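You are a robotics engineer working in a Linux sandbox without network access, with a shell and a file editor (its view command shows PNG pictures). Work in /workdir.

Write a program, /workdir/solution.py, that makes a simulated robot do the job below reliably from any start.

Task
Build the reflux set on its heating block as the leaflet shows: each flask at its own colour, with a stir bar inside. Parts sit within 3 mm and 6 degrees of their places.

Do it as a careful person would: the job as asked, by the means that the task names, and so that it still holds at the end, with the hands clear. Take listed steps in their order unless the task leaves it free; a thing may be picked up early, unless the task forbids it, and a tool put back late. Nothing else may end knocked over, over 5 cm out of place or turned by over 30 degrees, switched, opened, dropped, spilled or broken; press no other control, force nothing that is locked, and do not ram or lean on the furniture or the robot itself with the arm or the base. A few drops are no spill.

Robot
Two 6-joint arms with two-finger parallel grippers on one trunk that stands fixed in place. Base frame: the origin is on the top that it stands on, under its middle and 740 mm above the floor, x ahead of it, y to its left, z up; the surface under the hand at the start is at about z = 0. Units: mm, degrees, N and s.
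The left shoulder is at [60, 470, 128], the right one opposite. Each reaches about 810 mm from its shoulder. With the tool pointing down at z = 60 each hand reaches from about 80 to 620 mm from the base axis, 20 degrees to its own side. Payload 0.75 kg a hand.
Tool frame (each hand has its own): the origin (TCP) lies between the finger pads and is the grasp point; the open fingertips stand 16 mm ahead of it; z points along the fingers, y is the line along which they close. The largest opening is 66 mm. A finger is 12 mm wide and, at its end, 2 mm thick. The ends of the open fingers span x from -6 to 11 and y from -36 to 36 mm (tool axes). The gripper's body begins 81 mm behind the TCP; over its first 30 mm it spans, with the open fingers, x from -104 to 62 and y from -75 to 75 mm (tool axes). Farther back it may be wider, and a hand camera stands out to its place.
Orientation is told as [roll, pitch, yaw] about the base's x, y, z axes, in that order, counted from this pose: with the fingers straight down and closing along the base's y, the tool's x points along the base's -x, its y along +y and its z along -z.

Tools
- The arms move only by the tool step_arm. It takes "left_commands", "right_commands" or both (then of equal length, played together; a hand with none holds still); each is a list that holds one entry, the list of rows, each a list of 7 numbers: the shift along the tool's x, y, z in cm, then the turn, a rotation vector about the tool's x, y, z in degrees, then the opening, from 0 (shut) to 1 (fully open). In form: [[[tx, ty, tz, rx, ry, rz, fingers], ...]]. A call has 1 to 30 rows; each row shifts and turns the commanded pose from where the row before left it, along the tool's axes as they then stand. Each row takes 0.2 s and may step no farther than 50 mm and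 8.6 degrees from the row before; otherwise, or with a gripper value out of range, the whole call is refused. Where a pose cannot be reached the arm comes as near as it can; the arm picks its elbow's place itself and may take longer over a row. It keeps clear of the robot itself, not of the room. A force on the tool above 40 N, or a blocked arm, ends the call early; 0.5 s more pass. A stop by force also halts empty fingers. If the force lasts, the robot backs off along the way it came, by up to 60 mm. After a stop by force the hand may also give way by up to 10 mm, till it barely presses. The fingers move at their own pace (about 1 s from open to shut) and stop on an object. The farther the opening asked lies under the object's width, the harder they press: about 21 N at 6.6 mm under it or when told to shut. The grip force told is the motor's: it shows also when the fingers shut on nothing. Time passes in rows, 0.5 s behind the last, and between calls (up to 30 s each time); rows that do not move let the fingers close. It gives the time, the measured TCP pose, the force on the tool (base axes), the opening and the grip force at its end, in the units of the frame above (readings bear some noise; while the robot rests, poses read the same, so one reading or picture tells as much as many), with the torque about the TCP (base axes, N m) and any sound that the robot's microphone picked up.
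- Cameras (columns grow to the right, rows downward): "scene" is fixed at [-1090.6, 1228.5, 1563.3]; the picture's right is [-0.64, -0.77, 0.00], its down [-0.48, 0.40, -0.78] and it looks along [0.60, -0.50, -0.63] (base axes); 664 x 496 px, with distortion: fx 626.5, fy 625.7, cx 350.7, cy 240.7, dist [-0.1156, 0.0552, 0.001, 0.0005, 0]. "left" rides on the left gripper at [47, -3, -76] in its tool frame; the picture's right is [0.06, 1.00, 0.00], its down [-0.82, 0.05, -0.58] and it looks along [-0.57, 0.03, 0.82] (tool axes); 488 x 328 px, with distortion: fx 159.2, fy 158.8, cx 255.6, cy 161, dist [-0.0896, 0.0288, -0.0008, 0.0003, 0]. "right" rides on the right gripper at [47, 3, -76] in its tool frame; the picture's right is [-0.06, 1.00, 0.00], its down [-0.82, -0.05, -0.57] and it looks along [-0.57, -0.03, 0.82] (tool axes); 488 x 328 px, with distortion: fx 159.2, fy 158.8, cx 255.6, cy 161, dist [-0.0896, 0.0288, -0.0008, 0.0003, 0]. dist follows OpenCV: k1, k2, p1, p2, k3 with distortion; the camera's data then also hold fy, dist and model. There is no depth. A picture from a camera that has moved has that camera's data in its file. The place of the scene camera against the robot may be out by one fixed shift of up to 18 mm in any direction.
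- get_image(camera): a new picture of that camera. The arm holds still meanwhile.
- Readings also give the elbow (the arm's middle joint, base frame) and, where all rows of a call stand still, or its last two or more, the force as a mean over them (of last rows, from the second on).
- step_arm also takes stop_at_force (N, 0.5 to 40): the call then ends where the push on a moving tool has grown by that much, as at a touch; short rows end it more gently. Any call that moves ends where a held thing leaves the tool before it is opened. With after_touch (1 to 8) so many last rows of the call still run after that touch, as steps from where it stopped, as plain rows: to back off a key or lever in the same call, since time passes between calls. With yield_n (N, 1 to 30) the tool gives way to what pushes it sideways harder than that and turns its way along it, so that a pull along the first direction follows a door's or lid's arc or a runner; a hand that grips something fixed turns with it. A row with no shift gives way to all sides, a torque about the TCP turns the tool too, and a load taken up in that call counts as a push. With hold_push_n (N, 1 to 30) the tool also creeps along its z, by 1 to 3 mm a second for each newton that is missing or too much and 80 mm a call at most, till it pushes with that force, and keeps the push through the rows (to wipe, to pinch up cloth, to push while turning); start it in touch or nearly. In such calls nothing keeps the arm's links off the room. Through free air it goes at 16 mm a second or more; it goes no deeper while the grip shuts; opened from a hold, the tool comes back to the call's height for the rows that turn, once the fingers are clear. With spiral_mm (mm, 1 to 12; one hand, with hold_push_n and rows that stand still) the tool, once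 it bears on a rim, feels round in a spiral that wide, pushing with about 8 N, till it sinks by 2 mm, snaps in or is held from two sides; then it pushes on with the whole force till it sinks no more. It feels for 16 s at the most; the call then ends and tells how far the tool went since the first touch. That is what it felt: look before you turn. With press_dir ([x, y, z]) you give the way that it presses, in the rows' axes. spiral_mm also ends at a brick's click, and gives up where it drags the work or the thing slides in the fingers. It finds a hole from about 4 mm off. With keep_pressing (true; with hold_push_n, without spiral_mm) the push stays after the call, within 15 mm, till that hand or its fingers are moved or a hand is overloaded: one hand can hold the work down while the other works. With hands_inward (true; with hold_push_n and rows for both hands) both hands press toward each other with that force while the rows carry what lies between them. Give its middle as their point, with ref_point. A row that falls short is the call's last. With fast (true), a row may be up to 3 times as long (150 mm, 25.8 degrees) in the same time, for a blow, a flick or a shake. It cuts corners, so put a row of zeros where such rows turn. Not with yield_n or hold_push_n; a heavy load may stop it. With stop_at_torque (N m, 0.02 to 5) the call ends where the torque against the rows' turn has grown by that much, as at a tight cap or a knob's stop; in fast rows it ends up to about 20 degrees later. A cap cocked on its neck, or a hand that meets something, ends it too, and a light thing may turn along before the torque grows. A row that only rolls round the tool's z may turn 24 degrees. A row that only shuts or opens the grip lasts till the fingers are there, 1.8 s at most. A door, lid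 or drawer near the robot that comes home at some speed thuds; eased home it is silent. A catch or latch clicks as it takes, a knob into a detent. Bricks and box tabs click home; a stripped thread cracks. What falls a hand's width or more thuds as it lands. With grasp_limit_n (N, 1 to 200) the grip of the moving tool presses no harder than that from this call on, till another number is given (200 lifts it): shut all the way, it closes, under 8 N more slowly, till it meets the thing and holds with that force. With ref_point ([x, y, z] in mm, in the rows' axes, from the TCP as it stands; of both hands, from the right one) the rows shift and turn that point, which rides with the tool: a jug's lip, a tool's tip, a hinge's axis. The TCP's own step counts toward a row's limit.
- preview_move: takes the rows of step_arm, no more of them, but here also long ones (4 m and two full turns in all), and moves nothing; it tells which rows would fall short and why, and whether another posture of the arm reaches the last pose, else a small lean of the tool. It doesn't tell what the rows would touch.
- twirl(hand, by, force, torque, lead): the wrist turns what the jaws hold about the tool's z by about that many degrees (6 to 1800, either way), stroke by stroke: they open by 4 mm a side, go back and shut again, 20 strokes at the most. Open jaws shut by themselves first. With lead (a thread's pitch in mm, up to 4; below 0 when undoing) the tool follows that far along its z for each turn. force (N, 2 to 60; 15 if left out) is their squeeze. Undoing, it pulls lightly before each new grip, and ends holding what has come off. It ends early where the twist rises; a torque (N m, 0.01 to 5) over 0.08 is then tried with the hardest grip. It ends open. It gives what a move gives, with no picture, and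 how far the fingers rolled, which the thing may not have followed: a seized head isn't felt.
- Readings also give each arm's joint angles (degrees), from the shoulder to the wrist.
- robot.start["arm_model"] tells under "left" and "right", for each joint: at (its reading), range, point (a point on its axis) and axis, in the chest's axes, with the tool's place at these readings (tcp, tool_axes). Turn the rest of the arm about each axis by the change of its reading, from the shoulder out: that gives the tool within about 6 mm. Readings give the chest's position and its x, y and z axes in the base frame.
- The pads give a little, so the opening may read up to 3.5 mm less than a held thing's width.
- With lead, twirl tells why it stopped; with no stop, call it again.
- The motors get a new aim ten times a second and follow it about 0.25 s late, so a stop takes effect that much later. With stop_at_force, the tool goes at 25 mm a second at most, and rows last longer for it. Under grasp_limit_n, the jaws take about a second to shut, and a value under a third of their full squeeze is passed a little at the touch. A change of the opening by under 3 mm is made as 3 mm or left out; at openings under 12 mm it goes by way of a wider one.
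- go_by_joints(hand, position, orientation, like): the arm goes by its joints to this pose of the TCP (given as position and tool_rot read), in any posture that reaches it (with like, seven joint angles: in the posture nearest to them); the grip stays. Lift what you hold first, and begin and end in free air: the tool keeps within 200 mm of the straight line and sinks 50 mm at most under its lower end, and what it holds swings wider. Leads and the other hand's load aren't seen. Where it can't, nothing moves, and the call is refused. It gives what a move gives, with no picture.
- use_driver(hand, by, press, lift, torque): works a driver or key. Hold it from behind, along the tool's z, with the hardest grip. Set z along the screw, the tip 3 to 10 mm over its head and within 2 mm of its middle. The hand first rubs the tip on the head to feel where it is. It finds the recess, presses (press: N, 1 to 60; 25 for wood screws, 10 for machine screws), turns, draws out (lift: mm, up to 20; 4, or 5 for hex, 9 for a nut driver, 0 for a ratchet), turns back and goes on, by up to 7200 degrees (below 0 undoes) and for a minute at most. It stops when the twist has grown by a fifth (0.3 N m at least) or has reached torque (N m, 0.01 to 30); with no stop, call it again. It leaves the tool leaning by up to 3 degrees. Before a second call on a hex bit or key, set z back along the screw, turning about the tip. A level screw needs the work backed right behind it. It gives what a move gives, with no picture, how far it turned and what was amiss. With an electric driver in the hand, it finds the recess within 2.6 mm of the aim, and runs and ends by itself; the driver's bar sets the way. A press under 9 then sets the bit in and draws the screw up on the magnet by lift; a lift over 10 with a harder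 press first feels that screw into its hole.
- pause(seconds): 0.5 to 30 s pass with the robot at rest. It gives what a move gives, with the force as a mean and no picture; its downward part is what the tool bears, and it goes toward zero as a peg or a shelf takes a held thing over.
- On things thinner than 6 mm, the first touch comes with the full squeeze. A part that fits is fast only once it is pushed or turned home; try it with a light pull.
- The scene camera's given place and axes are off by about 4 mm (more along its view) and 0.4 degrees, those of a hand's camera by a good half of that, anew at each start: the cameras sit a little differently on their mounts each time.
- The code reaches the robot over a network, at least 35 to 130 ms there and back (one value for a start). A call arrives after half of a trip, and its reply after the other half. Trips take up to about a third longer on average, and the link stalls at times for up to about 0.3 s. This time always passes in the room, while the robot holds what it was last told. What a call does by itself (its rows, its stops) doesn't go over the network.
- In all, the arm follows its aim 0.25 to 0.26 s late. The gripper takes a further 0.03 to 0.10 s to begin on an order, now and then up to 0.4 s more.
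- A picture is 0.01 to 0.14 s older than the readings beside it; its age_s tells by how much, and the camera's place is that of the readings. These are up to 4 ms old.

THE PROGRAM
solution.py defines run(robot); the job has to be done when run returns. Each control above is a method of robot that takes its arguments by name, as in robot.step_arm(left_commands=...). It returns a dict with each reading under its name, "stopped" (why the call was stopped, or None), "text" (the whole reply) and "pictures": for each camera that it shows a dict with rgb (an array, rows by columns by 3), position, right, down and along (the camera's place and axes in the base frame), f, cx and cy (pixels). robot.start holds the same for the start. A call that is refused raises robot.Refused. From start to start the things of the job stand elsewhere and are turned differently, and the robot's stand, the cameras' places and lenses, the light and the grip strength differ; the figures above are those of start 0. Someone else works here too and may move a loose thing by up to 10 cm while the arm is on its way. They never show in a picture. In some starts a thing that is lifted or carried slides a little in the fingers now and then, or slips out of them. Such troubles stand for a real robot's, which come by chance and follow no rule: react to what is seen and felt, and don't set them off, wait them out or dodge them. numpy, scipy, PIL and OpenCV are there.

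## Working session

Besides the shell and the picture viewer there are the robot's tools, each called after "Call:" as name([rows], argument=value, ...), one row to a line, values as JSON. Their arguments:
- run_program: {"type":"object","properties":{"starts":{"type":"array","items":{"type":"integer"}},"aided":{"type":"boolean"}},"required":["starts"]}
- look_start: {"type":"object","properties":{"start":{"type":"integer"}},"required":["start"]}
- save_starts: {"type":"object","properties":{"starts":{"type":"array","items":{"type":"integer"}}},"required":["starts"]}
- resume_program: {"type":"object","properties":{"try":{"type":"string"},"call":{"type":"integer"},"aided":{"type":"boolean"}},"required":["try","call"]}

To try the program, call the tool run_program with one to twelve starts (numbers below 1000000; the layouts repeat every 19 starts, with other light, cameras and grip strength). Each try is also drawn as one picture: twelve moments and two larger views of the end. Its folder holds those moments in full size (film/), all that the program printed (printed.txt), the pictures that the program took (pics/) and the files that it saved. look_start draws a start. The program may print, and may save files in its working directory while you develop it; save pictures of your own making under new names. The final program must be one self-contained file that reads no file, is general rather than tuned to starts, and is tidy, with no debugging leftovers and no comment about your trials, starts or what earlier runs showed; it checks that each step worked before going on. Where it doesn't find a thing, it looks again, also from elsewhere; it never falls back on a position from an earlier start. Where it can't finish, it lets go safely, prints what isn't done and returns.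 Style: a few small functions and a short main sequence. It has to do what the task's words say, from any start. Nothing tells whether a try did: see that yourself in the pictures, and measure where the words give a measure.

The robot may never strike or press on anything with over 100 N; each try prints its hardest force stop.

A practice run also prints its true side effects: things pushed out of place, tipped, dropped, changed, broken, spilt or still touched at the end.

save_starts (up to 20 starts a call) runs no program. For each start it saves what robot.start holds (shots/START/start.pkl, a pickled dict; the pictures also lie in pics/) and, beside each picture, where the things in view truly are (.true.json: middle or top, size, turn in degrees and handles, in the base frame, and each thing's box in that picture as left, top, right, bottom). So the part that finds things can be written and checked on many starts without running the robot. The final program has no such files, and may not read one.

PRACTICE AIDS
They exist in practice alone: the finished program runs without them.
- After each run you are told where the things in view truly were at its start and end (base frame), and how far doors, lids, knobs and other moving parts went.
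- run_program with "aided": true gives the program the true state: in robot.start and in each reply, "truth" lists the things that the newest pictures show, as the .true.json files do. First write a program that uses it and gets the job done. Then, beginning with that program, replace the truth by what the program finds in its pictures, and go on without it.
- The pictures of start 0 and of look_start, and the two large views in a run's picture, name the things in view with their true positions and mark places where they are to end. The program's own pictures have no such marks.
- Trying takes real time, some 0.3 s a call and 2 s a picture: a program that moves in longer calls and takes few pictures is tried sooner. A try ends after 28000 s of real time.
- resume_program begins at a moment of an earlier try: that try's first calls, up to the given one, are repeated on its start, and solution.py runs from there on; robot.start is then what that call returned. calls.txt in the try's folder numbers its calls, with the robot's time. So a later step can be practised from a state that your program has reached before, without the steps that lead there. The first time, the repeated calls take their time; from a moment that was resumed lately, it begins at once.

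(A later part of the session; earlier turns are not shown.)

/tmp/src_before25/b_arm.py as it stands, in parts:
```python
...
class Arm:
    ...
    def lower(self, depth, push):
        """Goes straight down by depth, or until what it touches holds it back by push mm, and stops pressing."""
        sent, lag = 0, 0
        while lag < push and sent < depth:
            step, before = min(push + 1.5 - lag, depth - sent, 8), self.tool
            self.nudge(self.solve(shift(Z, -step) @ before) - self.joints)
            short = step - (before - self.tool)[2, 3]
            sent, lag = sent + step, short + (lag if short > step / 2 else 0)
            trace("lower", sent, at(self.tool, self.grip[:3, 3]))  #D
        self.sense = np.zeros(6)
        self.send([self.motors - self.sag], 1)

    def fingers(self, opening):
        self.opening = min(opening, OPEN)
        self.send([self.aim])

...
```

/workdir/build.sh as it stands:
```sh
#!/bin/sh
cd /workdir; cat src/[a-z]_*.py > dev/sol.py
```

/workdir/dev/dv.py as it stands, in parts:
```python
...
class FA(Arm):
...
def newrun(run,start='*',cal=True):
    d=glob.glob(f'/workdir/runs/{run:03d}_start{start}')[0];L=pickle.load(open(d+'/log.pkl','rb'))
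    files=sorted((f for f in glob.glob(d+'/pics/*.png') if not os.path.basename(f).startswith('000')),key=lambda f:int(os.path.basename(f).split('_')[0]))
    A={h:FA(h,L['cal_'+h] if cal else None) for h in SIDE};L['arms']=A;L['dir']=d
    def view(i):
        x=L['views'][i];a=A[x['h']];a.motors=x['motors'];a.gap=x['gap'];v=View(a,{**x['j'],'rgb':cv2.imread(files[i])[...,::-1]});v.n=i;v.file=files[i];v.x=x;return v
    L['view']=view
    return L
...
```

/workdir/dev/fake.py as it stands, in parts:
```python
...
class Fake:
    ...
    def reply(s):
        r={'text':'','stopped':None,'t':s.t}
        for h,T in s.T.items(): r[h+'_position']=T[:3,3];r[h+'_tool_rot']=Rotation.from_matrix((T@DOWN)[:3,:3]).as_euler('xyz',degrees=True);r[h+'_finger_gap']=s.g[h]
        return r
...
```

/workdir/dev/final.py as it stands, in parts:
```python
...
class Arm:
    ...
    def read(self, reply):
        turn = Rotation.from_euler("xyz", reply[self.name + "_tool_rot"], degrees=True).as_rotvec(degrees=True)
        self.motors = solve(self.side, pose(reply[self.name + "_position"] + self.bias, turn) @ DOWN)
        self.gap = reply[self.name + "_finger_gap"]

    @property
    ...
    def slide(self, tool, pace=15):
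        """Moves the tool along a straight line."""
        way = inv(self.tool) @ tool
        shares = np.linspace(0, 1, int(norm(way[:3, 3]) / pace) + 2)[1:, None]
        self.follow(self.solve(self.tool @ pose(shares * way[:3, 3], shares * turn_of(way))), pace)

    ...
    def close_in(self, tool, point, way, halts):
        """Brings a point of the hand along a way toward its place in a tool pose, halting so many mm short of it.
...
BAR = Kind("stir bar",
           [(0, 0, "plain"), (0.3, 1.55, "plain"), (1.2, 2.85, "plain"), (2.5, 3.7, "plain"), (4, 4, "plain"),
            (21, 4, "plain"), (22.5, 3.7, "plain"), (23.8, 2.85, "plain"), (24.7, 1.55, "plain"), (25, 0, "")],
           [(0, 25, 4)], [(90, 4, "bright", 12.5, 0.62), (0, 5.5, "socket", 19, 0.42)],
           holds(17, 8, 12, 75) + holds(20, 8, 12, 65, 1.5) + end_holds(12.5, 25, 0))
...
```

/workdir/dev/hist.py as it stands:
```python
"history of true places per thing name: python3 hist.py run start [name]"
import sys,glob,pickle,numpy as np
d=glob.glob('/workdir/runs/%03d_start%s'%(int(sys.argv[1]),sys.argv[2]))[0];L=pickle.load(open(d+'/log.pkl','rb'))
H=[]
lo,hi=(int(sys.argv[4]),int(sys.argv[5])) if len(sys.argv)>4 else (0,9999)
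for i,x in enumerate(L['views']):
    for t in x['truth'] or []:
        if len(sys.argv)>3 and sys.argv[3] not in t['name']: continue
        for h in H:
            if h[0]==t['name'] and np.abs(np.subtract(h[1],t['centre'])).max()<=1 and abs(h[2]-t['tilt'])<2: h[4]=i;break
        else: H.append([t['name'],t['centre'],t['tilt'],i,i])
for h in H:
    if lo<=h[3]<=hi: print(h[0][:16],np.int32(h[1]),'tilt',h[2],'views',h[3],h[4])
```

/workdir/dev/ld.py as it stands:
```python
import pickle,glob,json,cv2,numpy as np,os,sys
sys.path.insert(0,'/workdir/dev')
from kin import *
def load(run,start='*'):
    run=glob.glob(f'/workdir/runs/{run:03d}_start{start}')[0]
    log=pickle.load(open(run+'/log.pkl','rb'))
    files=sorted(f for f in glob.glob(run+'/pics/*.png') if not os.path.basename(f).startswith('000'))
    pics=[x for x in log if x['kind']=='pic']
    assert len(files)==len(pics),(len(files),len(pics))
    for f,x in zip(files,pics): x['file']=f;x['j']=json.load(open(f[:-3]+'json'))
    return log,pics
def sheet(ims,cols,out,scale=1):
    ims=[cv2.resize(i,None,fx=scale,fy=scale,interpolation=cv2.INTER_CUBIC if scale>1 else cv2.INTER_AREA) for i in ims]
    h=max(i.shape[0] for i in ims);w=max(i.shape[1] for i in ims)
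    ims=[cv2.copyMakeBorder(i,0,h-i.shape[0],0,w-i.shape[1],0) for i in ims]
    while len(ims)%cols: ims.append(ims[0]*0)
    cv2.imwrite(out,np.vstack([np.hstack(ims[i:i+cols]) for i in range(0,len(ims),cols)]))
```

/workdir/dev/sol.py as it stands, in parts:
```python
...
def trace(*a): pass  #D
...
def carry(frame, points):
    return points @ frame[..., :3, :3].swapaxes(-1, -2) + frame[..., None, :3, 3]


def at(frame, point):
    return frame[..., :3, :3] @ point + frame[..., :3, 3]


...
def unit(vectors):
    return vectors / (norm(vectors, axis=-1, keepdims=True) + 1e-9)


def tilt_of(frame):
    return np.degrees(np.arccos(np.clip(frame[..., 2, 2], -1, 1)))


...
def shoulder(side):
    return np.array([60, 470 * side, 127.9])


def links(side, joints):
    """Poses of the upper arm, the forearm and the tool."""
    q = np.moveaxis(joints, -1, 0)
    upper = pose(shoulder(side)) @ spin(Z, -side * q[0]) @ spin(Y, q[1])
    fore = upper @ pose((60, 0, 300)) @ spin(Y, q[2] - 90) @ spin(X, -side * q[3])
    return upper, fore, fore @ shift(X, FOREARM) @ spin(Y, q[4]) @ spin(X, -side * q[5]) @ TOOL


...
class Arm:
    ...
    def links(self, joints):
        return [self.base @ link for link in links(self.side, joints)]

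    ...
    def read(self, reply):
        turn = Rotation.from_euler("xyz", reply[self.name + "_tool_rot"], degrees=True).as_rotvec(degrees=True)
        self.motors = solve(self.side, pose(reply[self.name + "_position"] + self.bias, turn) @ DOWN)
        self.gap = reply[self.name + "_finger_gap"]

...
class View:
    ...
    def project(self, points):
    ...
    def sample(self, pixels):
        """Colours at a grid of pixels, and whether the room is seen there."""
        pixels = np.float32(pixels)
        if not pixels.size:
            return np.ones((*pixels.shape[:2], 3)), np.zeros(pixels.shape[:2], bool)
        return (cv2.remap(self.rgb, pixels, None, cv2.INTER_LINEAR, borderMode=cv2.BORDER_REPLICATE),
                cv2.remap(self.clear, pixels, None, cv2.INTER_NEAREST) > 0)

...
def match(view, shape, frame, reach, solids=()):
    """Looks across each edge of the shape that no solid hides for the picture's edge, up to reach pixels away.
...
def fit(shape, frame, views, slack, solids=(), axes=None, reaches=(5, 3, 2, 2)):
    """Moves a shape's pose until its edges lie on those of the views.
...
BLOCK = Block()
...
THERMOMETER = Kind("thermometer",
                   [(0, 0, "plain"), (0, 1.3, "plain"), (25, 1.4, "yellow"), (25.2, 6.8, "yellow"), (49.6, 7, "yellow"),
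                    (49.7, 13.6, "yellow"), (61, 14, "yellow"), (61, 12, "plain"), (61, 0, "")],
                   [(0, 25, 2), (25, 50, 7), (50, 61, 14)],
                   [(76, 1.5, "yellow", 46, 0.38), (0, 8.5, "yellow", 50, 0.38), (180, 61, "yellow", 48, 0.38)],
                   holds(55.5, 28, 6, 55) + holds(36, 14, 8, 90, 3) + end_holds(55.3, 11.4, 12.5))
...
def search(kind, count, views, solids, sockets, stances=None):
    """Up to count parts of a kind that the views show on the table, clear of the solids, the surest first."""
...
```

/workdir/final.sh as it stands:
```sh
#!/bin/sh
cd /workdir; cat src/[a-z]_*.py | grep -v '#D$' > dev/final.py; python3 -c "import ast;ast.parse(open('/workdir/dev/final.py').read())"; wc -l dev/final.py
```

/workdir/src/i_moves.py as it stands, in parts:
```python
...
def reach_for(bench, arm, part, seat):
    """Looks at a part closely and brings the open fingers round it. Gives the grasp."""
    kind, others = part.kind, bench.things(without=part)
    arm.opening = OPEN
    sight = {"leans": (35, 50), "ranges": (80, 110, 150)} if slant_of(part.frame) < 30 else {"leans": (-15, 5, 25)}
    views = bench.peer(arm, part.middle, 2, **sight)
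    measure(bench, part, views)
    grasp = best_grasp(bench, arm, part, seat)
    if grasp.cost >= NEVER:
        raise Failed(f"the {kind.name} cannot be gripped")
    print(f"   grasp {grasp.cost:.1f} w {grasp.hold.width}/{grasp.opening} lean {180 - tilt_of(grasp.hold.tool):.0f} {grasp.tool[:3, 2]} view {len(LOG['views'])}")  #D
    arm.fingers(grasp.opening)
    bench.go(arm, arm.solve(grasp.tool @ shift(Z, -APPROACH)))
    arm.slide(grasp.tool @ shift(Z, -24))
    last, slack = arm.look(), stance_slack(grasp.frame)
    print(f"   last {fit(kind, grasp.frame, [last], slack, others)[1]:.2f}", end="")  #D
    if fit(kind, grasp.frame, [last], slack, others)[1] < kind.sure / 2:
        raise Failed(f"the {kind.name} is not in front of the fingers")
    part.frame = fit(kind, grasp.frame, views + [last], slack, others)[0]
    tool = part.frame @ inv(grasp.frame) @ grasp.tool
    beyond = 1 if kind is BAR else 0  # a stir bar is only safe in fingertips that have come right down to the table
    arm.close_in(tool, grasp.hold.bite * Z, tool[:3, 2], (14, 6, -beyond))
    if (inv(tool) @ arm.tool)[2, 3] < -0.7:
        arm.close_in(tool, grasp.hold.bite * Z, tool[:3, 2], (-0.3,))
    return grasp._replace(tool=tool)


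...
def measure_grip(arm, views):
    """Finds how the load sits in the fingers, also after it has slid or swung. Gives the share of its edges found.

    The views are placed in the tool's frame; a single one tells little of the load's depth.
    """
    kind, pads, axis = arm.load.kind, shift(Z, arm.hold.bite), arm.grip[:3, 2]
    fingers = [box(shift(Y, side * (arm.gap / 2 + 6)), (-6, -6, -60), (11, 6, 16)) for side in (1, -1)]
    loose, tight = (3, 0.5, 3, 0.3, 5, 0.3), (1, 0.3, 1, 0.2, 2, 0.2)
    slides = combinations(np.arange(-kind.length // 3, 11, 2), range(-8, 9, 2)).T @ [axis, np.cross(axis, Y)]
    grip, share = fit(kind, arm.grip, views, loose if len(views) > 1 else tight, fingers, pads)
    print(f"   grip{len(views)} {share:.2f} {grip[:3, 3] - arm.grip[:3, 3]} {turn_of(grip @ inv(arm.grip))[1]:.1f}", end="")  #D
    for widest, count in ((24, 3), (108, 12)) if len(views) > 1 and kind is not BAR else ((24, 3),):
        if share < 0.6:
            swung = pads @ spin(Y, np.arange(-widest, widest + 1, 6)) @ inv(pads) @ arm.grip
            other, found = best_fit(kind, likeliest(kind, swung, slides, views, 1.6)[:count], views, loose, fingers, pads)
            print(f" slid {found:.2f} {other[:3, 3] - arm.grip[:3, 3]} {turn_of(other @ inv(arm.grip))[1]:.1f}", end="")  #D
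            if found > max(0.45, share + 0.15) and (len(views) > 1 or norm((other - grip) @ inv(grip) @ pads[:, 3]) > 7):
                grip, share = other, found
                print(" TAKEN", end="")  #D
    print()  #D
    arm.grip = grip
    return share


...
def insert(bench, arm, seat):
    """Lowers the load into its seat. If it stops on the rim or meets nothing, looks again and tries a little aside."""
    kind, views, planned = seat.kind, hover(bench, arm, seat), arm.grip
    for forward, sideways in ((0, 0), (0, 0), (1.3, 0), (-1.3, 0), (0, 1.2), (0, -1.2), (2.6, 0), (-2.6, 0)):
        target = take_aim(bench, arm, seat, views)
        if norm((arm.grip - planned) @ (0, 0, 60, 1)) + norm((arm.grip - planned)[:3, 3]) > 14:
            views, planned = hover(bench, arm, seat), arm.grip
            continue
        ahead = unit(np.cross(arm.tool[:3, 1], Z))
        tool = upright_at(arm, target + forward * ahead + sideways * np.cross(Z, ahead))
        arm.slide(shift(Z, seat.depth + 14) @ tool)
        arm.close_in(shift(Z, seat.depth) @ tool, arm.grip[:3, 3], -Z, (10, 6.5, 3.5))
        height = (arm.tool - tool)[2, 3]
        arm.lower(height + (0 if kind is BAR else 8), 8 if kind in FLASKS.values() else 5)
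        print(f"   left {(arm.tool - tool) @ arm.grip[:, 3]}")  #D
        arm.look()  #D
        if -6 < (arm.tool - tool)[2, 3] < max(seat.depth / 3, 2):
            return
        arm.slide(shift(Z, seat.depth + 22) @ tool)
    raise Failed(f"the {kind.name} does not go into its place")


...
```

View /tmp/a.png

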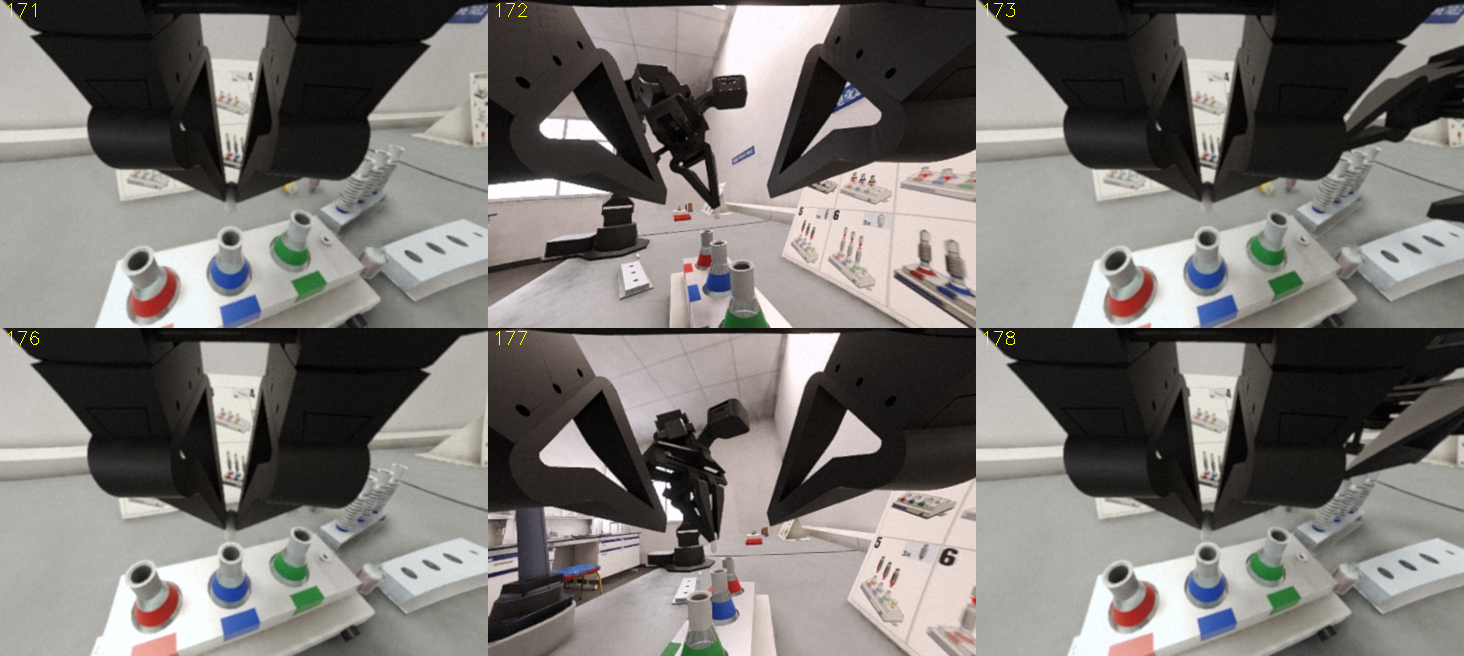

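```bash
cd /workdir; for f in runs/0{18,19,21,24,25,28,29}_start*/printed.txt; do awk -v f=$f '/^[0-9]+ /{k=$2} k=="stir"&&/grip2/{ if(/TAKEN/||$2<0.36) print substr(f,6,12), $0}' $f; done; cd dev; cat misses.py; python3 - <<'E'
import glob,re,collections
c=collections.Counter();n=collections.Counter()
for f in glob.glob('/workdir/runs/02[1459]_start*/printed.txt'):
    k=None;left=0
    for l in open(f):
        m=re.match(r'\d+ (\w+ \w+|\w+) (left|right)',l)
        if m: k=m[1].split()[-1];left=0;n[k]+=1
        if l.startswith('   left '):
            left+=1
            if left>1: c[k,left]+=1
print(n,sorted(c.items()))
E
```

```text
018_start236    grip2 0.25 [0.06 0.04 0.59] 2.0 slid 0.30 [ 5.9   0.1  -8.58] 23.7
021_start284    grip2 0.28 [ 0.35  0.54 -0.86] -0.7 slid 0.40 [0.12 0.81 0.14] 15.3
025_start305    grip2 0.33 [-0.28 -0.23  0.72] -0.1 slid 0.45 [ 1.77 -0.34 -6.45] 11.9
025_start307    grip2 0.42 [-0.32 -0.17 -0.07] 2.5 slid 0.70 [ 0.59 -0.1  -2.25] -12.8 TAKEN
028_start321    grip2 0.55 [0.84 0.29 0.44] 0.8 slid 0.71 [0.3  0.24 7.58] -22.3 TAKEN
029_start330    grip2 0.42 [ 0.67  0.04 -0.05] 0.1 slid 0.60 [-8.35  0.05 -3.59] -3.1 TAKEN
029_start330    grip2 0.25 [ 0.77 -0.05 -0.92] -0.9 slid 0.30 [-1.88  0.13 -8.64] -2.0
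"insertions with rim misses"
import sys,glob,re
for run in map(int,sys.argv[1:]):
  for d in sorted(glob.glob('/workdir/runs/%03d_start*'%run)):
    for blk in re.split(r'\n(?=\d+ [a-z])',open(d+'/printed.txt').read()):
        n=len(re.findall(r'\n   left ',blk))
        if n>2: print(d[-3:],n,blk.split('\n')[0])
Counter({'bar': 153, 'flask': 147, 'condenser': 135, 'tube': 135, 'thermometer': 47}) [(('bar', 2), 7), (('bar', 3), 1), (('condenser', 2), 6), (('condenser', 3), 1), (('condenser', 4), 1), (('flask', 2), 20), (('flask', 3), 2), (('flask', 4), 2), (('thermometer', 2), 19), (('thermometer', 3), 5), (('thermometer', 4), 5), (('thermometer', 5), 2), (('thermometer', 6), 1)]
```

```bash
cd /workdir/dev; cat > t_therm.py <<'E'
from dv import *
import re
foot=[];rows=[]
for d in sorted(glob.glob('/workdir/runs/02[14589]_start*')):
    txt=open(d+'/printed.txt').read()
    for blk in re.split(r'\n(?=\d+ [a-z])',txt):
        if ' thermometer ' in blk.split('\n')[0]:
            m=re.search(r'inspect \S+ foot \[(.*?)\]',blk)
            if m: foot.append([float(x) for x in m[1].split()])
            lefts=[[float(x) for x in m.split()][:3] for m in re.findall(r'   left \[(.*?)\]',blk)]
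            g=re.search(r'grasp \S+ w (\d+)\S+ lean (\d+)',blk);p=re.search(r'place \S+ \[(.*?)\]',blk)
            if lefts: print(d[-3:],blk.split()[2],g[1],g[2],np.array([float(x) for x in p[1].split()]),' '.join('(%.1f %.1f %.0f)'%tuple(l) for l in lefts), 'side' if 'no side' not in blk else 'NOSIDE')
print(np.mean(foot,0),np.std(foot,0),len(foot))
E
python3 t_therm.py; python3 hist.py 25 307 bar 100 200 | head -30;  python3 hist.py 28 321 bar 100 260 | head -40
```

```text
278 right 28 55 [-0.28  0.77 -0.58] (0.1 0.2 24) (0.2 0.8 23) (0.5 0.4 23) (0.5 2.0 1) side
279 right 28 35 [ 0.37  0.44 -0.82] (1.3 1.2 -1) side
280 right 28 65 [ 0.69  0.58 -0.43] (1.6 2.9 1) side
282 right 28 55 [ 0.72  0.42 -0.55] (1.0 2.0 24) (0.6 2.5 26) (1.5 1.1 24) (2.7 1.9 23) (0.5 0.6 24) (0.6 1.3 1) side
283 right 28 65 [ 0.69  0.58 -0.44] (1.1 2.2 1) side
284 right 11 90 [0.99 0.17 0.  ] (0.1 2.1 23) (0.0 0.7 0) side
285 right 28 65 [-0.69  0.58 -0.44] (0.2 0.8 1) side
287 right 28 75 [ 0.9   0.33 -0.29] (0.8 1.4 4) side
288 right 28 55 [-0.    0.81 -0.59] (-0.1 1.6 23) (-0.0 2.0 23) (-0.1 0.6 23) (0.0 3.1 1) side
291 right 28 65 [ 0.69  0.58 -0.42] (1.0 2.5 1) side
292 right 28 55 [ 0.79  0.28 -0.55] (1.3 1.6 1) side
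293 right 28 55 [ 0.63  0.53 -0.56] (0.6 0.6 23) (2.0 2.6 1) side
294 right 28 85 [-0.17  0.98 -0.11] (-0.3 2.7 0) side
295 right 28 65 [ 0.85  0.31 -0.43] (1.4 1.4 1) side
296 right 28 55 [ 0.64  0.53 -0.56] (1.7 1.5 22) (1.7 2.4 0) side
297 right 28 55 [-0.28  0.77 -0.57] (-0.8 1.6 0) side
298 right 28 35 [ 0.34  0.4  -0.85] (0.3 1.7 22) (2.3 3.4 1) side
299 right 28 65 [ 0.69  0.58 -0.43] (1.7 2.8 1) side
300 right 28 85 [ 0.86  0.5  -0.1 ] (1.7 0.6 1) side
301 right 28 55 [ 0.    0.83 -0.56] (-1.0 0.9 19) (0.5 1.8 1) side
302 right 28 65 [-0.58  0.69 -0.43] (0.2 2.9 1) side
303 right 11 90 [0.99 0.17 0.  ] (-0.0 1.2 0) side
304 right 28 65 [-0.58  0.69 -0.44] (0.6 1.4 1) side
305 right 28 55 [ 0.64  0.53 -0.56] (1.3 3.3 1) side
306 right 28 75 [ 0.95  0.17 -0.28] (0.6 1.7 24) (1.6 0.8 1) side
307 right 28 55 [-0.    0.83 -0.56] (-0.4 2.0 23) (4.2 0.9 26) (-0.5 2.2 21) (0.1 2.4 22) (1.6 2.3 1) side
308 right 28 75 [-0.17  0.95 -0.27] (-1.7 0.1 -11) side
309 right 28 75 [-0.17  0.95 -0.26] (-0.1 2.6 23) (-0.0 0.8 1) side
310 right 28 65 [ 0.58  0.69 -0.44] (1.7 1.9 19) (1.8 2.9 1) side
312 right 28 55 [ 0.63  0.53 -0.57] (2.9 3.1 24) (1.0 1.7 1) side
313 right 28 85 [-0.17  0.98 -0.11] (-0.7 1.8 25) (0.7 1.5 1) side
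314 right 28 65 [-0.78  0.45 -0.43] (0.5 0.5 1) side
315 right 28 55 [ 0.63  0.53 -0.57] (0.3 1.8 24) (1.1 2.1 23) (0.9 1.0 22) (2.3 2.3 1) side
316 right 28 55 [-0.28  0.77 -0.57] (-1.8 1.6 23) (-0.2 1.9 1) side
320 right 28 55 [ 0.    0.83 -0.56] (-0.1 3.7 2) side
321 right 28 55 [-0.62  0.53 -0.58] (-1.6 1.1 25) (0.0 1.0 1) side
322 left 28 55 [ 0.78  0.14 -0.62] (0.5 -1.4 26) (1.2 -0.3 1) side
323 right 28 65 [-0.69  0.58 -0.44] (-0.5 0.9 1) side
326 right 28 55 [ 0.    0.82 -0.57] (-0.1 0.4 23) (0.2 0.3 1) side
327 right 28 75 [-0.    0.96 -0.26] (-0.7 2.2 -0) side
328 right 28 85 [ 0.17  0.98 -0.09] (1.1 3.1 -0) side
329 right 28 65 [ 0.69  0.58 -0.43] (1.4 1.4 1) side
330 right 28 55 [ 0.78  0.28 -0.55] (2.9 1.5 1) side
331 right 28 55 [ 0.64  0.53 -0.56] (1.3 1.5 23) (2.2 2.5 1) side
332 right 28 85 [-0.17  0.98 -0.11] (0.5 2.2 1) side
333 right 28 65 [-0.78  0.45 -0.44] (1.1 0.9 24) (0.3 1.3 1) side
334 right 28 55 [ 0.63  0.53 -0.57] (0.6 1.1 23) (1.8 2.5 1) side
335 right 28 55 [-0.28  0.78 -0.56] (-0.7 0.7 0) side
336 right 28 45 [-0.12  0.69 -0.71] (-0.2 1.6 1) side
337 right 28 55 [ 0.64  0.54 -0.55] (1.7 2.0 1) side
338 right 28 85 [ 0.86  0.5  -0.1 ] (1.6 1.6 2) side
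[0.38 0.59 2.04] [ 0.88  0.8  10.67] 54
short stir bar [310 183 156] tilt 179 views 103 103
short stir bar [308 183 160] tilt 180 views 104 104
short stir bar [308 181 155] tilt 180 views 105 107
short stir bar [305 181 124] tilt 169 views 108 108
short stir bar [313 183  61] tilt 147 views 109 204
short stir bar [309 111 154] tilt 177 views 113 113
short stir bar [305 109 153] tilt 177 views 114 114
short stir bar [307 111 158] tilt 177 views 115 117
short stir bar [310 110 123] tilt 179 views 118 118
short stir bar [316 114  62] tilt 161 views 119 234
short stir bar [308  42 152] tilt 0 views 123 123
short stir bar [306  45 155] tilt 1 views 124 124
short stir bar [306  44 159] tilt 1 views 125 127
short stir bar [310  40 124] tilt 10 views 128 128
short stir bar [299  50  54] tilt 90 views 129 191
short stir bar [298  52  54] tilt 90 views 192 234
short stir bar [-39 239   4] tilt 90 views 105 211
short stir bar [206  61 155] tilt 0 views 212 216
short stir bar [210  61 154] tilt 1 views 213 213
short stir bar [206  60 125] tilt 10 views 217 217
short stir bar [208  66  54] tilt 90 views 218 345
short stir bar [209  -4 149] tilt 2 views 222 222
short stir bar [208  -9 155] tilt 1 views 223 223
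short stir bar [210  -6 157] tilt 1 views 224 226
short stir bar [208 -11 163] tilt 22 views 227 227
short stir bar [204  -9 161] tilt 22 views 228 228
short stir bar [206  -9 159] tilt 23 views 229 231
short stir bar [205 -12 128] tilt 33 views 232 232
short stir bar [206 -14  54] tilt 90 views 233 358
short stir bar [208 126 154] tilt 1 views 237 237
short stir bar [208 128 159] tilt 1 views 238 238
short stir bar [205 131 155] tilt 1 views 239 241
short stir bar [212 129 124] tilt 11 views 242 242
short stir bar [204 131  54] tilt 90 views 243 332
```

```bash
cd /workdir/dev; cat > t_therm2.py <<'E'
from dv import *
import re
rows=[]
for d in sorted(glob.glob('/workdir/runs/02[14589]_start*')):
    L=pickle.load(open(d+'/log.pkl','rb'));V=L['views']
    idx=[i for i,x in enumerate(V) if x['load']=='thermometer']
    if not idx or d[-3:] in('281','308'): continue
    def T(i): return next((t for t in V[i]['truth'] or [] if 'thermo' in t['name']),None)
    fin=[T(i) for i in range(idx[-1]+1,len(V)) if T(i) and abs(T(i)['centre'][2]-69)<1.5]
    if not fin: continue
    fin=np.array(fin[0]['centre']);a=FA(V[idx[0]]['h'],L['cal_'+V[idx[0]]['h']])
    hole=at(L['block'],(0,-120,37));first=True
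    for i in idx:
        tool=a.links(V[i]['motors']+a.offset)[2];F=tool@V[i]['grip'];t=T(i)
        if t and norm(F[:2,3]-hole[:2])<9 and F[2,3]<70:
            ahead=unit(np.cross(tool[:3,1],Z));ahead*=np.sign(ahead@tool[:3,2]);side=np.cross(Z,ahead);e=np.array(t['centre'])-fin
            b=at(F,THERMOMETER.middle)-hole
            if first: rows.append((int(d[-3:]),F[2,3]>50,e[0],e[1],e@ahead,e@side,t['tilt'],b[0],b[1],b@ahead,b@side,tilt_of(F)))
            first=False
R=np.array(rows);np.set_printoptions(precision=1)
print(R[R[:,1]>0]);print('miss',R[R[:,1]>0].mean(0),R[R[:,1]>0].std(0));print('hit',R[R[:,1]==0].mean(0),R[R[:,1]==0].std(0))
E
python3 t_therm2.py; python3 - <<'E'
import json,glob
d=json.load(open(glob.glob('/workdir/shots/3/pics/*scene*.true.json')[0]))
print(json.dumps(d)[:1500])
E
```

```text
[[278.    1.    1.    0.   -0.3  -0.9   2.   -0.3  -0.3  -0.2   0.4   0.3]
 [282.    1.    0.    2.    1.    1.7   0.    0.7   1.8   1.5   1.2   1.1]
 [284.    1.    0.    1.   -0.7   0.7   1.   -0.3   1.7  -1.5   0.9   0.4]
 [288.    1.    0.    1.    1.   -0.    1.   -0.3   0.7   0.7   0.3   0.6]
 [293.    1.    0.    1.    0.6   0.8   1.    0.5   0.5   0.8   0.1   0.2]
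 [296.    1.    0.    0.    0.    0.    1.    1.5   0.9   1.7  -0.3   0.8]
 [298.    1.    0.    2.    1.5   1.3   3.    0.1   1.3   1.    0.8   0.4]
 [301.    1.    0.    0.    0.    0.    1.   -0.4   0.7   0.7   0.4   0.9]
 [306.    1.   -1.    2.   -0.6   2.1   0.    0.8   2.    1.1   1.9   0.5]
 [307.    1.    0.    1.    1.   -0.    1.   -0.6   1.1   1.1   0.6   0.5]
 [309.    1.    0.    1.    1.   -0.2   1.    0.1   1.9   1.9  -0.4   1.1]
 [310.    1.    1.    1.    1.4  -0.1   2.    1.    1.8   2.    0.4   1.1]
 [312.    1.    1.    2.    2.    0.9   2.    2.6   2.1   3.4  -0.1   1.3]
 [313.    1.    0.   -1.   -1.    0.2   5.   -0.3   1.7   1.7   0.    0.9]
 [315.    1.   -1.    2.    0.5   2.2   2.   -0.4   1.3   0.6   1.2   0.7]
 [316.    1.   -1.    0.    0.3   0.9   3.   -1.8   1.3   1.9   1.2   0.2]
 [321.    1.   -1.    1.    1.4  -0.1   0.   -1.5   0.9   1.7   0.3   0.8]
 [326.    1.    0.    0.    0.    0.    0.   -0.3  -0.6  -0.6   0.3   0.4]
 [331.    1.    0.    2.    1.3   1.5   1.    1.2   1.5   1.9   0.4   0.7]
 [333.    1.    2.    1.   -1.2  -1.9   1.    1.6   1.8  -0.5  -2.4   0.2]
 [334.    1.    0.    1.    0.6   0.8   2.    0.6   0.5   0.8   0.    0.8]]
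miss [307.3   1.    0.    1.    0.5   0.5   1.4   0.2   1.2   1.    0.3   0.7] [16.3  0.   0.7  0.8  0.9  1.   1.2  1.   0.7  1.1  0.8  0.3]
hit [308.8   0.    0.2   0.3   0.4  -0.1   1.8   0.6   1.3   1.4   0.1   1.1] [19.3  0.   0.4  0.5  0.5  0.3  1.1  0.8  0.8  1.   0.7  0.5]
{"time_s": 0.0, "things": [{"name": "red-banded flask", "centre": [451.0, 269.0, 34.0], "size": [42.0, 42.0, 68.0], "yaw": -56.0, "tilt": 0, "foot_top_z": [0.0, 68.0], "box": [166, 259, 190, 297]}, {"name": "short stir bar", "centre": [137.0, 324.0, 4.0], "size": [8.0, 8.0, 25.0], "yaw": -168.0, "tilt": 90, "foot_top_z": [-2.0, 10.0], "box": [238, 409, 253, 424]}, {"name": "air condenser", "centre": [419.0, -150.0, 70.0], "size": [28.0, 28.0, 120.0], "yaw": -121.0, "tilt": 0, "foot_top_z": [10.0, 130.0], "box": [356, 162, 370, 216]}, {"name": "guard tube", "centre": [352.0, -327.0, 34.0], "size": [22.0, 22.0, 68.0], "yaw": -28.0, "tilt": 0, "foot_top_z": [0.0, 68.0], "box": [435, 175, 446, 204]}, {"name": "blue-banded flask", "centre": [375.0, 370.0, 34.0], "size": [42.0, 42.0, 68.0], "yaw": -124.0, "tilt": 0, "foot_top_z": [0.0, 68.0], "box": [151, 325, 158, 344]}, {"name": "short stir bar", "centre": [388.0, 234.0, 4.0], "size": [8.0, 8.0, 25.0], "yaw": -89.0, "tilt": 90, "foot_top_z": [-2.0, 10.0], "box": [208, 295, 218, 304]}, {"name": "air condenser", "centre": [390.0, -197.0, 70.0], "size": [28.0, 28.0, 120.0], "yaw": -121.0, "tilt": 0, "foot_top_z": [10.0, 130.0], "box": [381, 160, 396, 213]}, {"name": "guard tube", "centre": [240.0, -306.0, 34.0], "size": [22.0, 22.0, 68.0], "yaw": 110.0, "tilt": 0, "foot_top_z": [0.0, 68.0], "box": [468, 198, 480, 227]}, {"name": "green-banded flask", "centre": [372.0, 300.0, 34.0], "size": [42.0, 42.0, 68.0], "yaw": -74.0, "tilt": 0
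```

```bash
cd /workdir/dev; cat > t_hole.py <<'E'
from dv import *
acc={};cen=[]
g=np.arange(-12,12.01,0.1);x,y=np.meshgrid(g,g,indexing='ij')
for s in range(327,339):
    L=newrun(29,s);V=L['views'];n=0
    for i,xv in enumerate(V):
        if xv['load'] is None and i>100: continue
        if xv['load'] not in (None,'thermometer'): continue
        a=L['arms'][xv['h']];tool=a.links(xv['motors']+a.offset)[2];eye=at(tool,(47,0,-76));hole=at(L['block'],(0,-120,62))
        if norm(eye-hole)>190 or eye[2]<130: continue
        v=L['view'](i);F,share=fit(BLOCK,L['block'],[v],(1.5,1.5,.5,.2,.2,.2))
        if share<.6: continue
        P=carry(F,np.stack([x,y-120,0*x+62],-1).reshape(-1,3)).reshape(*x.shape,3);c,clear=v.sample(v.project(P))
        if clear.mean()<.98: continue
        lv=c.mean(2);lv=lv/np.median(lv);sight=unit((inv(F)@np.r_[eye,1])[:3]-(0,-120,62))
        w=(0.75-lv).clip(0)*(np.hypot(x,y)<4)
        if w.sum()>30: cen.append(((w*x).sum()/w.sum(),(w*y).sum()/w.sum(),sight[0]/sight[2],sight[1]/sight[2],xv['load'] is not None))
        acc.setdefault((xv['load'] is not None,sight[1]>0),[]).append(lv)
C=np.array(cen);print(len(C),C.mean(0),C.std(0))
A=np.c_[np.ones(len(C)),C[:,2]];print('x',np.linalg.lstsq(A,C[:,0],rcond=None)[0]);A=np.c_[np.ones(len(C)),C[:,3]];print('y',np.linalg.lstsq(A,C[:,1],rcond=None)[0])
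ims=[]
for k,l in sorted(acc.items()):
    im=cv2.cvtColor(np.uint8(np.clip(np.mean(l,0)*200,0,255)),cv2.COLOR_GRAY2BGR);im[120,::4]=im[::4,120]=(0,0,255);cv2.putText(im,str((int(k[0]),int(k[1]),len(l))),(4,16),0,.5,(0,0,255));ims.append(im)
cv2.imwrite('/tmp/a.png',cv2.resize(np.hstack(ims),None,fx=1.5,fy=1.5))
E
python3 t_hole.py
```

```text
34 [-0.2   0.05 -0.32  0.01  0.29] [0.82 0.82 0.66 0.65 0.46]
x [0.18 1.2 ]
y [0.03 1.22]
```

View /tmp/a.png

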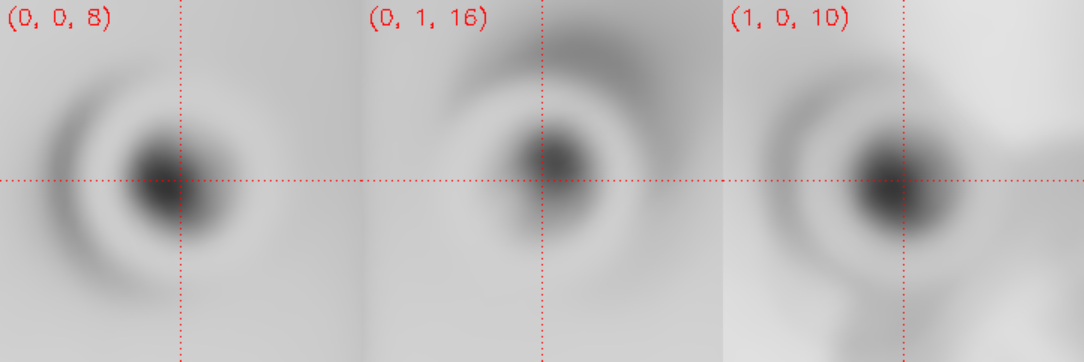

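```bash
cd /workdir/dev; cat > t_drift.py <<'E'
from dv import *
rows={}
for d in sorted(glob.glob('/workdir/runs/02[14589]_start*')):
    L=pickle.load(open(d+'/log.pkl','rb'));V=L['views'];N=L['notes']
    for j,n in enumerate(N):
        if n[1]=='close' and n[2]==3.5 and j+1<len(N) and N[j+1][1]=='lower' and n[0]<len(V):
            x=V[n[0]];a=FA(x['h'],L['cal_'+x['h']]);tool=a.links(x['motors']+a.offset)[2]
            if not x['load']: continue
            ahead=unit(np.cross(tool[:3,1],Z));ahead*=np.sign(ahead@tool[:3,2]);side=np.cross(Z,ahead)
            low=[]
            for m in N[j+1:]:
                if m[1]!='lower': break
                low.append(m[3])
            last=[m for m in L['moves'] if m[0]==x['h'] and m[1]<=x['t']]
            p0=at(a.links(last[-2-len(low)][4]+a.offset)[2],x['grip'][:3,3]);target=p0-n[3]-3.5*Z
            out=unit((p0-shoulder(a.side))*(1,1,0))
            k=x['load'].split()[-1];miss=low[-1][2]-target[2]>-8 and k!='bar'
            e=[p-target for p in (p0,low[0])]
            rows.setdefault((k,miss),[]).append([e[0]@ahead,e[0]@side,e[0]@out,e[0][2],e[1]@ahead,e[1]@side,e[1]@out,e[1][2]])
print('  at halt: ahead side out z | after first step: ahead side out z')
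for k,r in sorted(rows.items()): print(k,len(r),np.mean(r,0),np.std(r,0))
E
python3 t_drift.py
```

```text
  at halt: ahead side out z | after first step: ahead side out z
('bar', False) 167 [ 0.09  0.18 -0.22  3.34  0.23  0.05  0.07 -2.13] [0.36 0.71 0.57 0.85 0.42 0.83 0.71 0.85]
('condenser', np.False_) 152 [-0.1   0.01 -0.03  3.57  0.01  0.04  0.09 -2.55] [0.57 0.65 0.57 1.55 0.68 0.73 0.66 1.6 ]
('condenser', True) 5 [-0.05 -0.51 -0.14  3.8   0.56  0.38  0.85 -0.43] [0.64 0.88 0.25 2.13 1.74 1.18 1.44 3.21]
('flask', np.False_) 159 [-0.09  0.03 -0.09  3.56 -0.05  0.    0.05 -4.15] [0.49 0.53 0.48 0.64 0.54 0.54 0.49 0.89]
('flask', True) 26 [ 0.2  -0.1   0.43  3.48  0.54 -0.17  0.91 -2.92] [0.59 0.63 0.43 0.67 0.57 0.99 0.59 0.84]
('thermometer', np.False_) 51 [-0.09 -0.04 -0.12  3.68  0.25  0.03  0.32 -1.73] [0.5  0.61 0.49 0.7  0.65 0.58 0.7  0.8 ]
('thermometer', True) 35 [-0.13  0.04  0.05  3.6   0.3   0.09  0.7  -0.9 ] [0.47 0.68 0.48 0.86 0.77 1.16 0.68 0.86]
('tube', np.False_) 148 [-0.04 -0.08 -0.01  3.73 -0.05 -0.16  0.07 -2.5 ] [0.52 0.69 0.52 2.04 0.55 0.74 0.53 2.03]
('tube', True) 8 [-0.86 -0.02 -0.88 13.53 -0.7   0.13 -0.69 13.48] [0.85 0.37 0.83 0.87 0.74 0.45 0.74 0.9 ]
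```

```bash
cd /workdir; python3 - <<'E'
def sub(f,a,b):
    s=open('/workdir/'+f).read();assert s.count(a)==1,(f,a,s.count(a));open('/workdir/'+f,'w').write(s.replace(a,b))
sub('src/b_arm.py','''        self.gap = reply[self.name + "_finger_gap"]
''','''        self.gap, self.pressing = reply[self.name + "_finger_gap"], reply[self.name + "_wrist_force"][2] > 10
''')
sub('src/b_arm.py','''            trace("lower", sent, at(self.tool, self.grip[:3, 3]))  #D
        self.sense = np.zeros(6)
''','''            trace("lower", sent, at(self.tool, self.grip[:3, 3]))  #D
        self.ease()

    def ease(self):
        """Aims at the place where the hand is, so that it no longer presses."""
        self.sense = np.zeros(6)
''')
sub('src/i_moves.py','''    if (inv(tool) @ arm.tool)[2, 3] < -0.7:
        arm.close_in(tool, grasp.hold.bite * Z, tool[:3, 2], (-0.3,))
''','''    if (inv(tool) @ arm.tool)[2, 3] < -0.7 and not arm.pressing:
        arm.close_in(tool, grasp.hold.bite * Z, tool[:3, 2], (-0.3,))
    if arm.pressing:
        print(" eased", end="")  #D
        arm.ease()
''')
sub('src/i_moves.py','''    for widest, count in ((24, 3), (108, 12)) if len(views) > 1 and kind is not BAR else ((24, 3),):
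        if share < 0.6:
''','''    for widest, count in ((24, 3), (108, 12))[:len(views)]:
        if share < 0.6 and kind is not BAR:
''')
sub('src/i_moves.py','''    The views are placed in the tool's frame; a single one tells little of the load's depth.
''','''    The views are placed in the tool's frame; a single one tells little of the load's depth. A stir bar has no room to slide.
''')
sub('src/i_moves.py','''((0, 0), (0, 0), (1.3, 0), (-1.3, 0), (0, 1.2), (0, -1.2), (2.6, 0), (-2.6, 0)):''','''((0, 0), (0, 0), (-1.2, 0), (0, 0), (0, 1.2), (0, -1.2), (1.2, 0), (-2.5, 0), (2.5, 0)):''')
sub('dev/fake.py',"r[h+'_finger_gap']=s.g[h]","r[h+'_finger_gap']=s.g[h];r[h+'_wrist_force']=[0,0,0]")
E
./build.sh; ./final.sh; awk 'length>124{print FILENAME": "FNR": "length}' dev/final.py; cat solution.py
```

```text
1502 dev/final.py
dev/final.py: 1180: 125
import sys
sys.path.insert(0,'/workdir/dev')
from x4 import run
```

```bash
cd /workdir; python3 - <<'E'
def sub(f,a,b):
    s=open('/workdir/'+f).read();assert s.count(a)==1,(f,a,s.count(a));open('/workdir/'+f,'w').write(s.replace(a,b))
sub('src/i_moves.py','''    The views are placed in the tool's frame; a single one tells little of the load's depth. A stir bar has no room to slide.
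''','''    The views are placed in the tool's frame; a single one tells little of the load's depth. A stir bar is too short
    to slide far without falling out.
''')
E
./build.sh; ./final.sh; awk 'length>124{print FILENAME": "FNR": "length}' dev/final.py
```

```text
1503 dev/final.py
```

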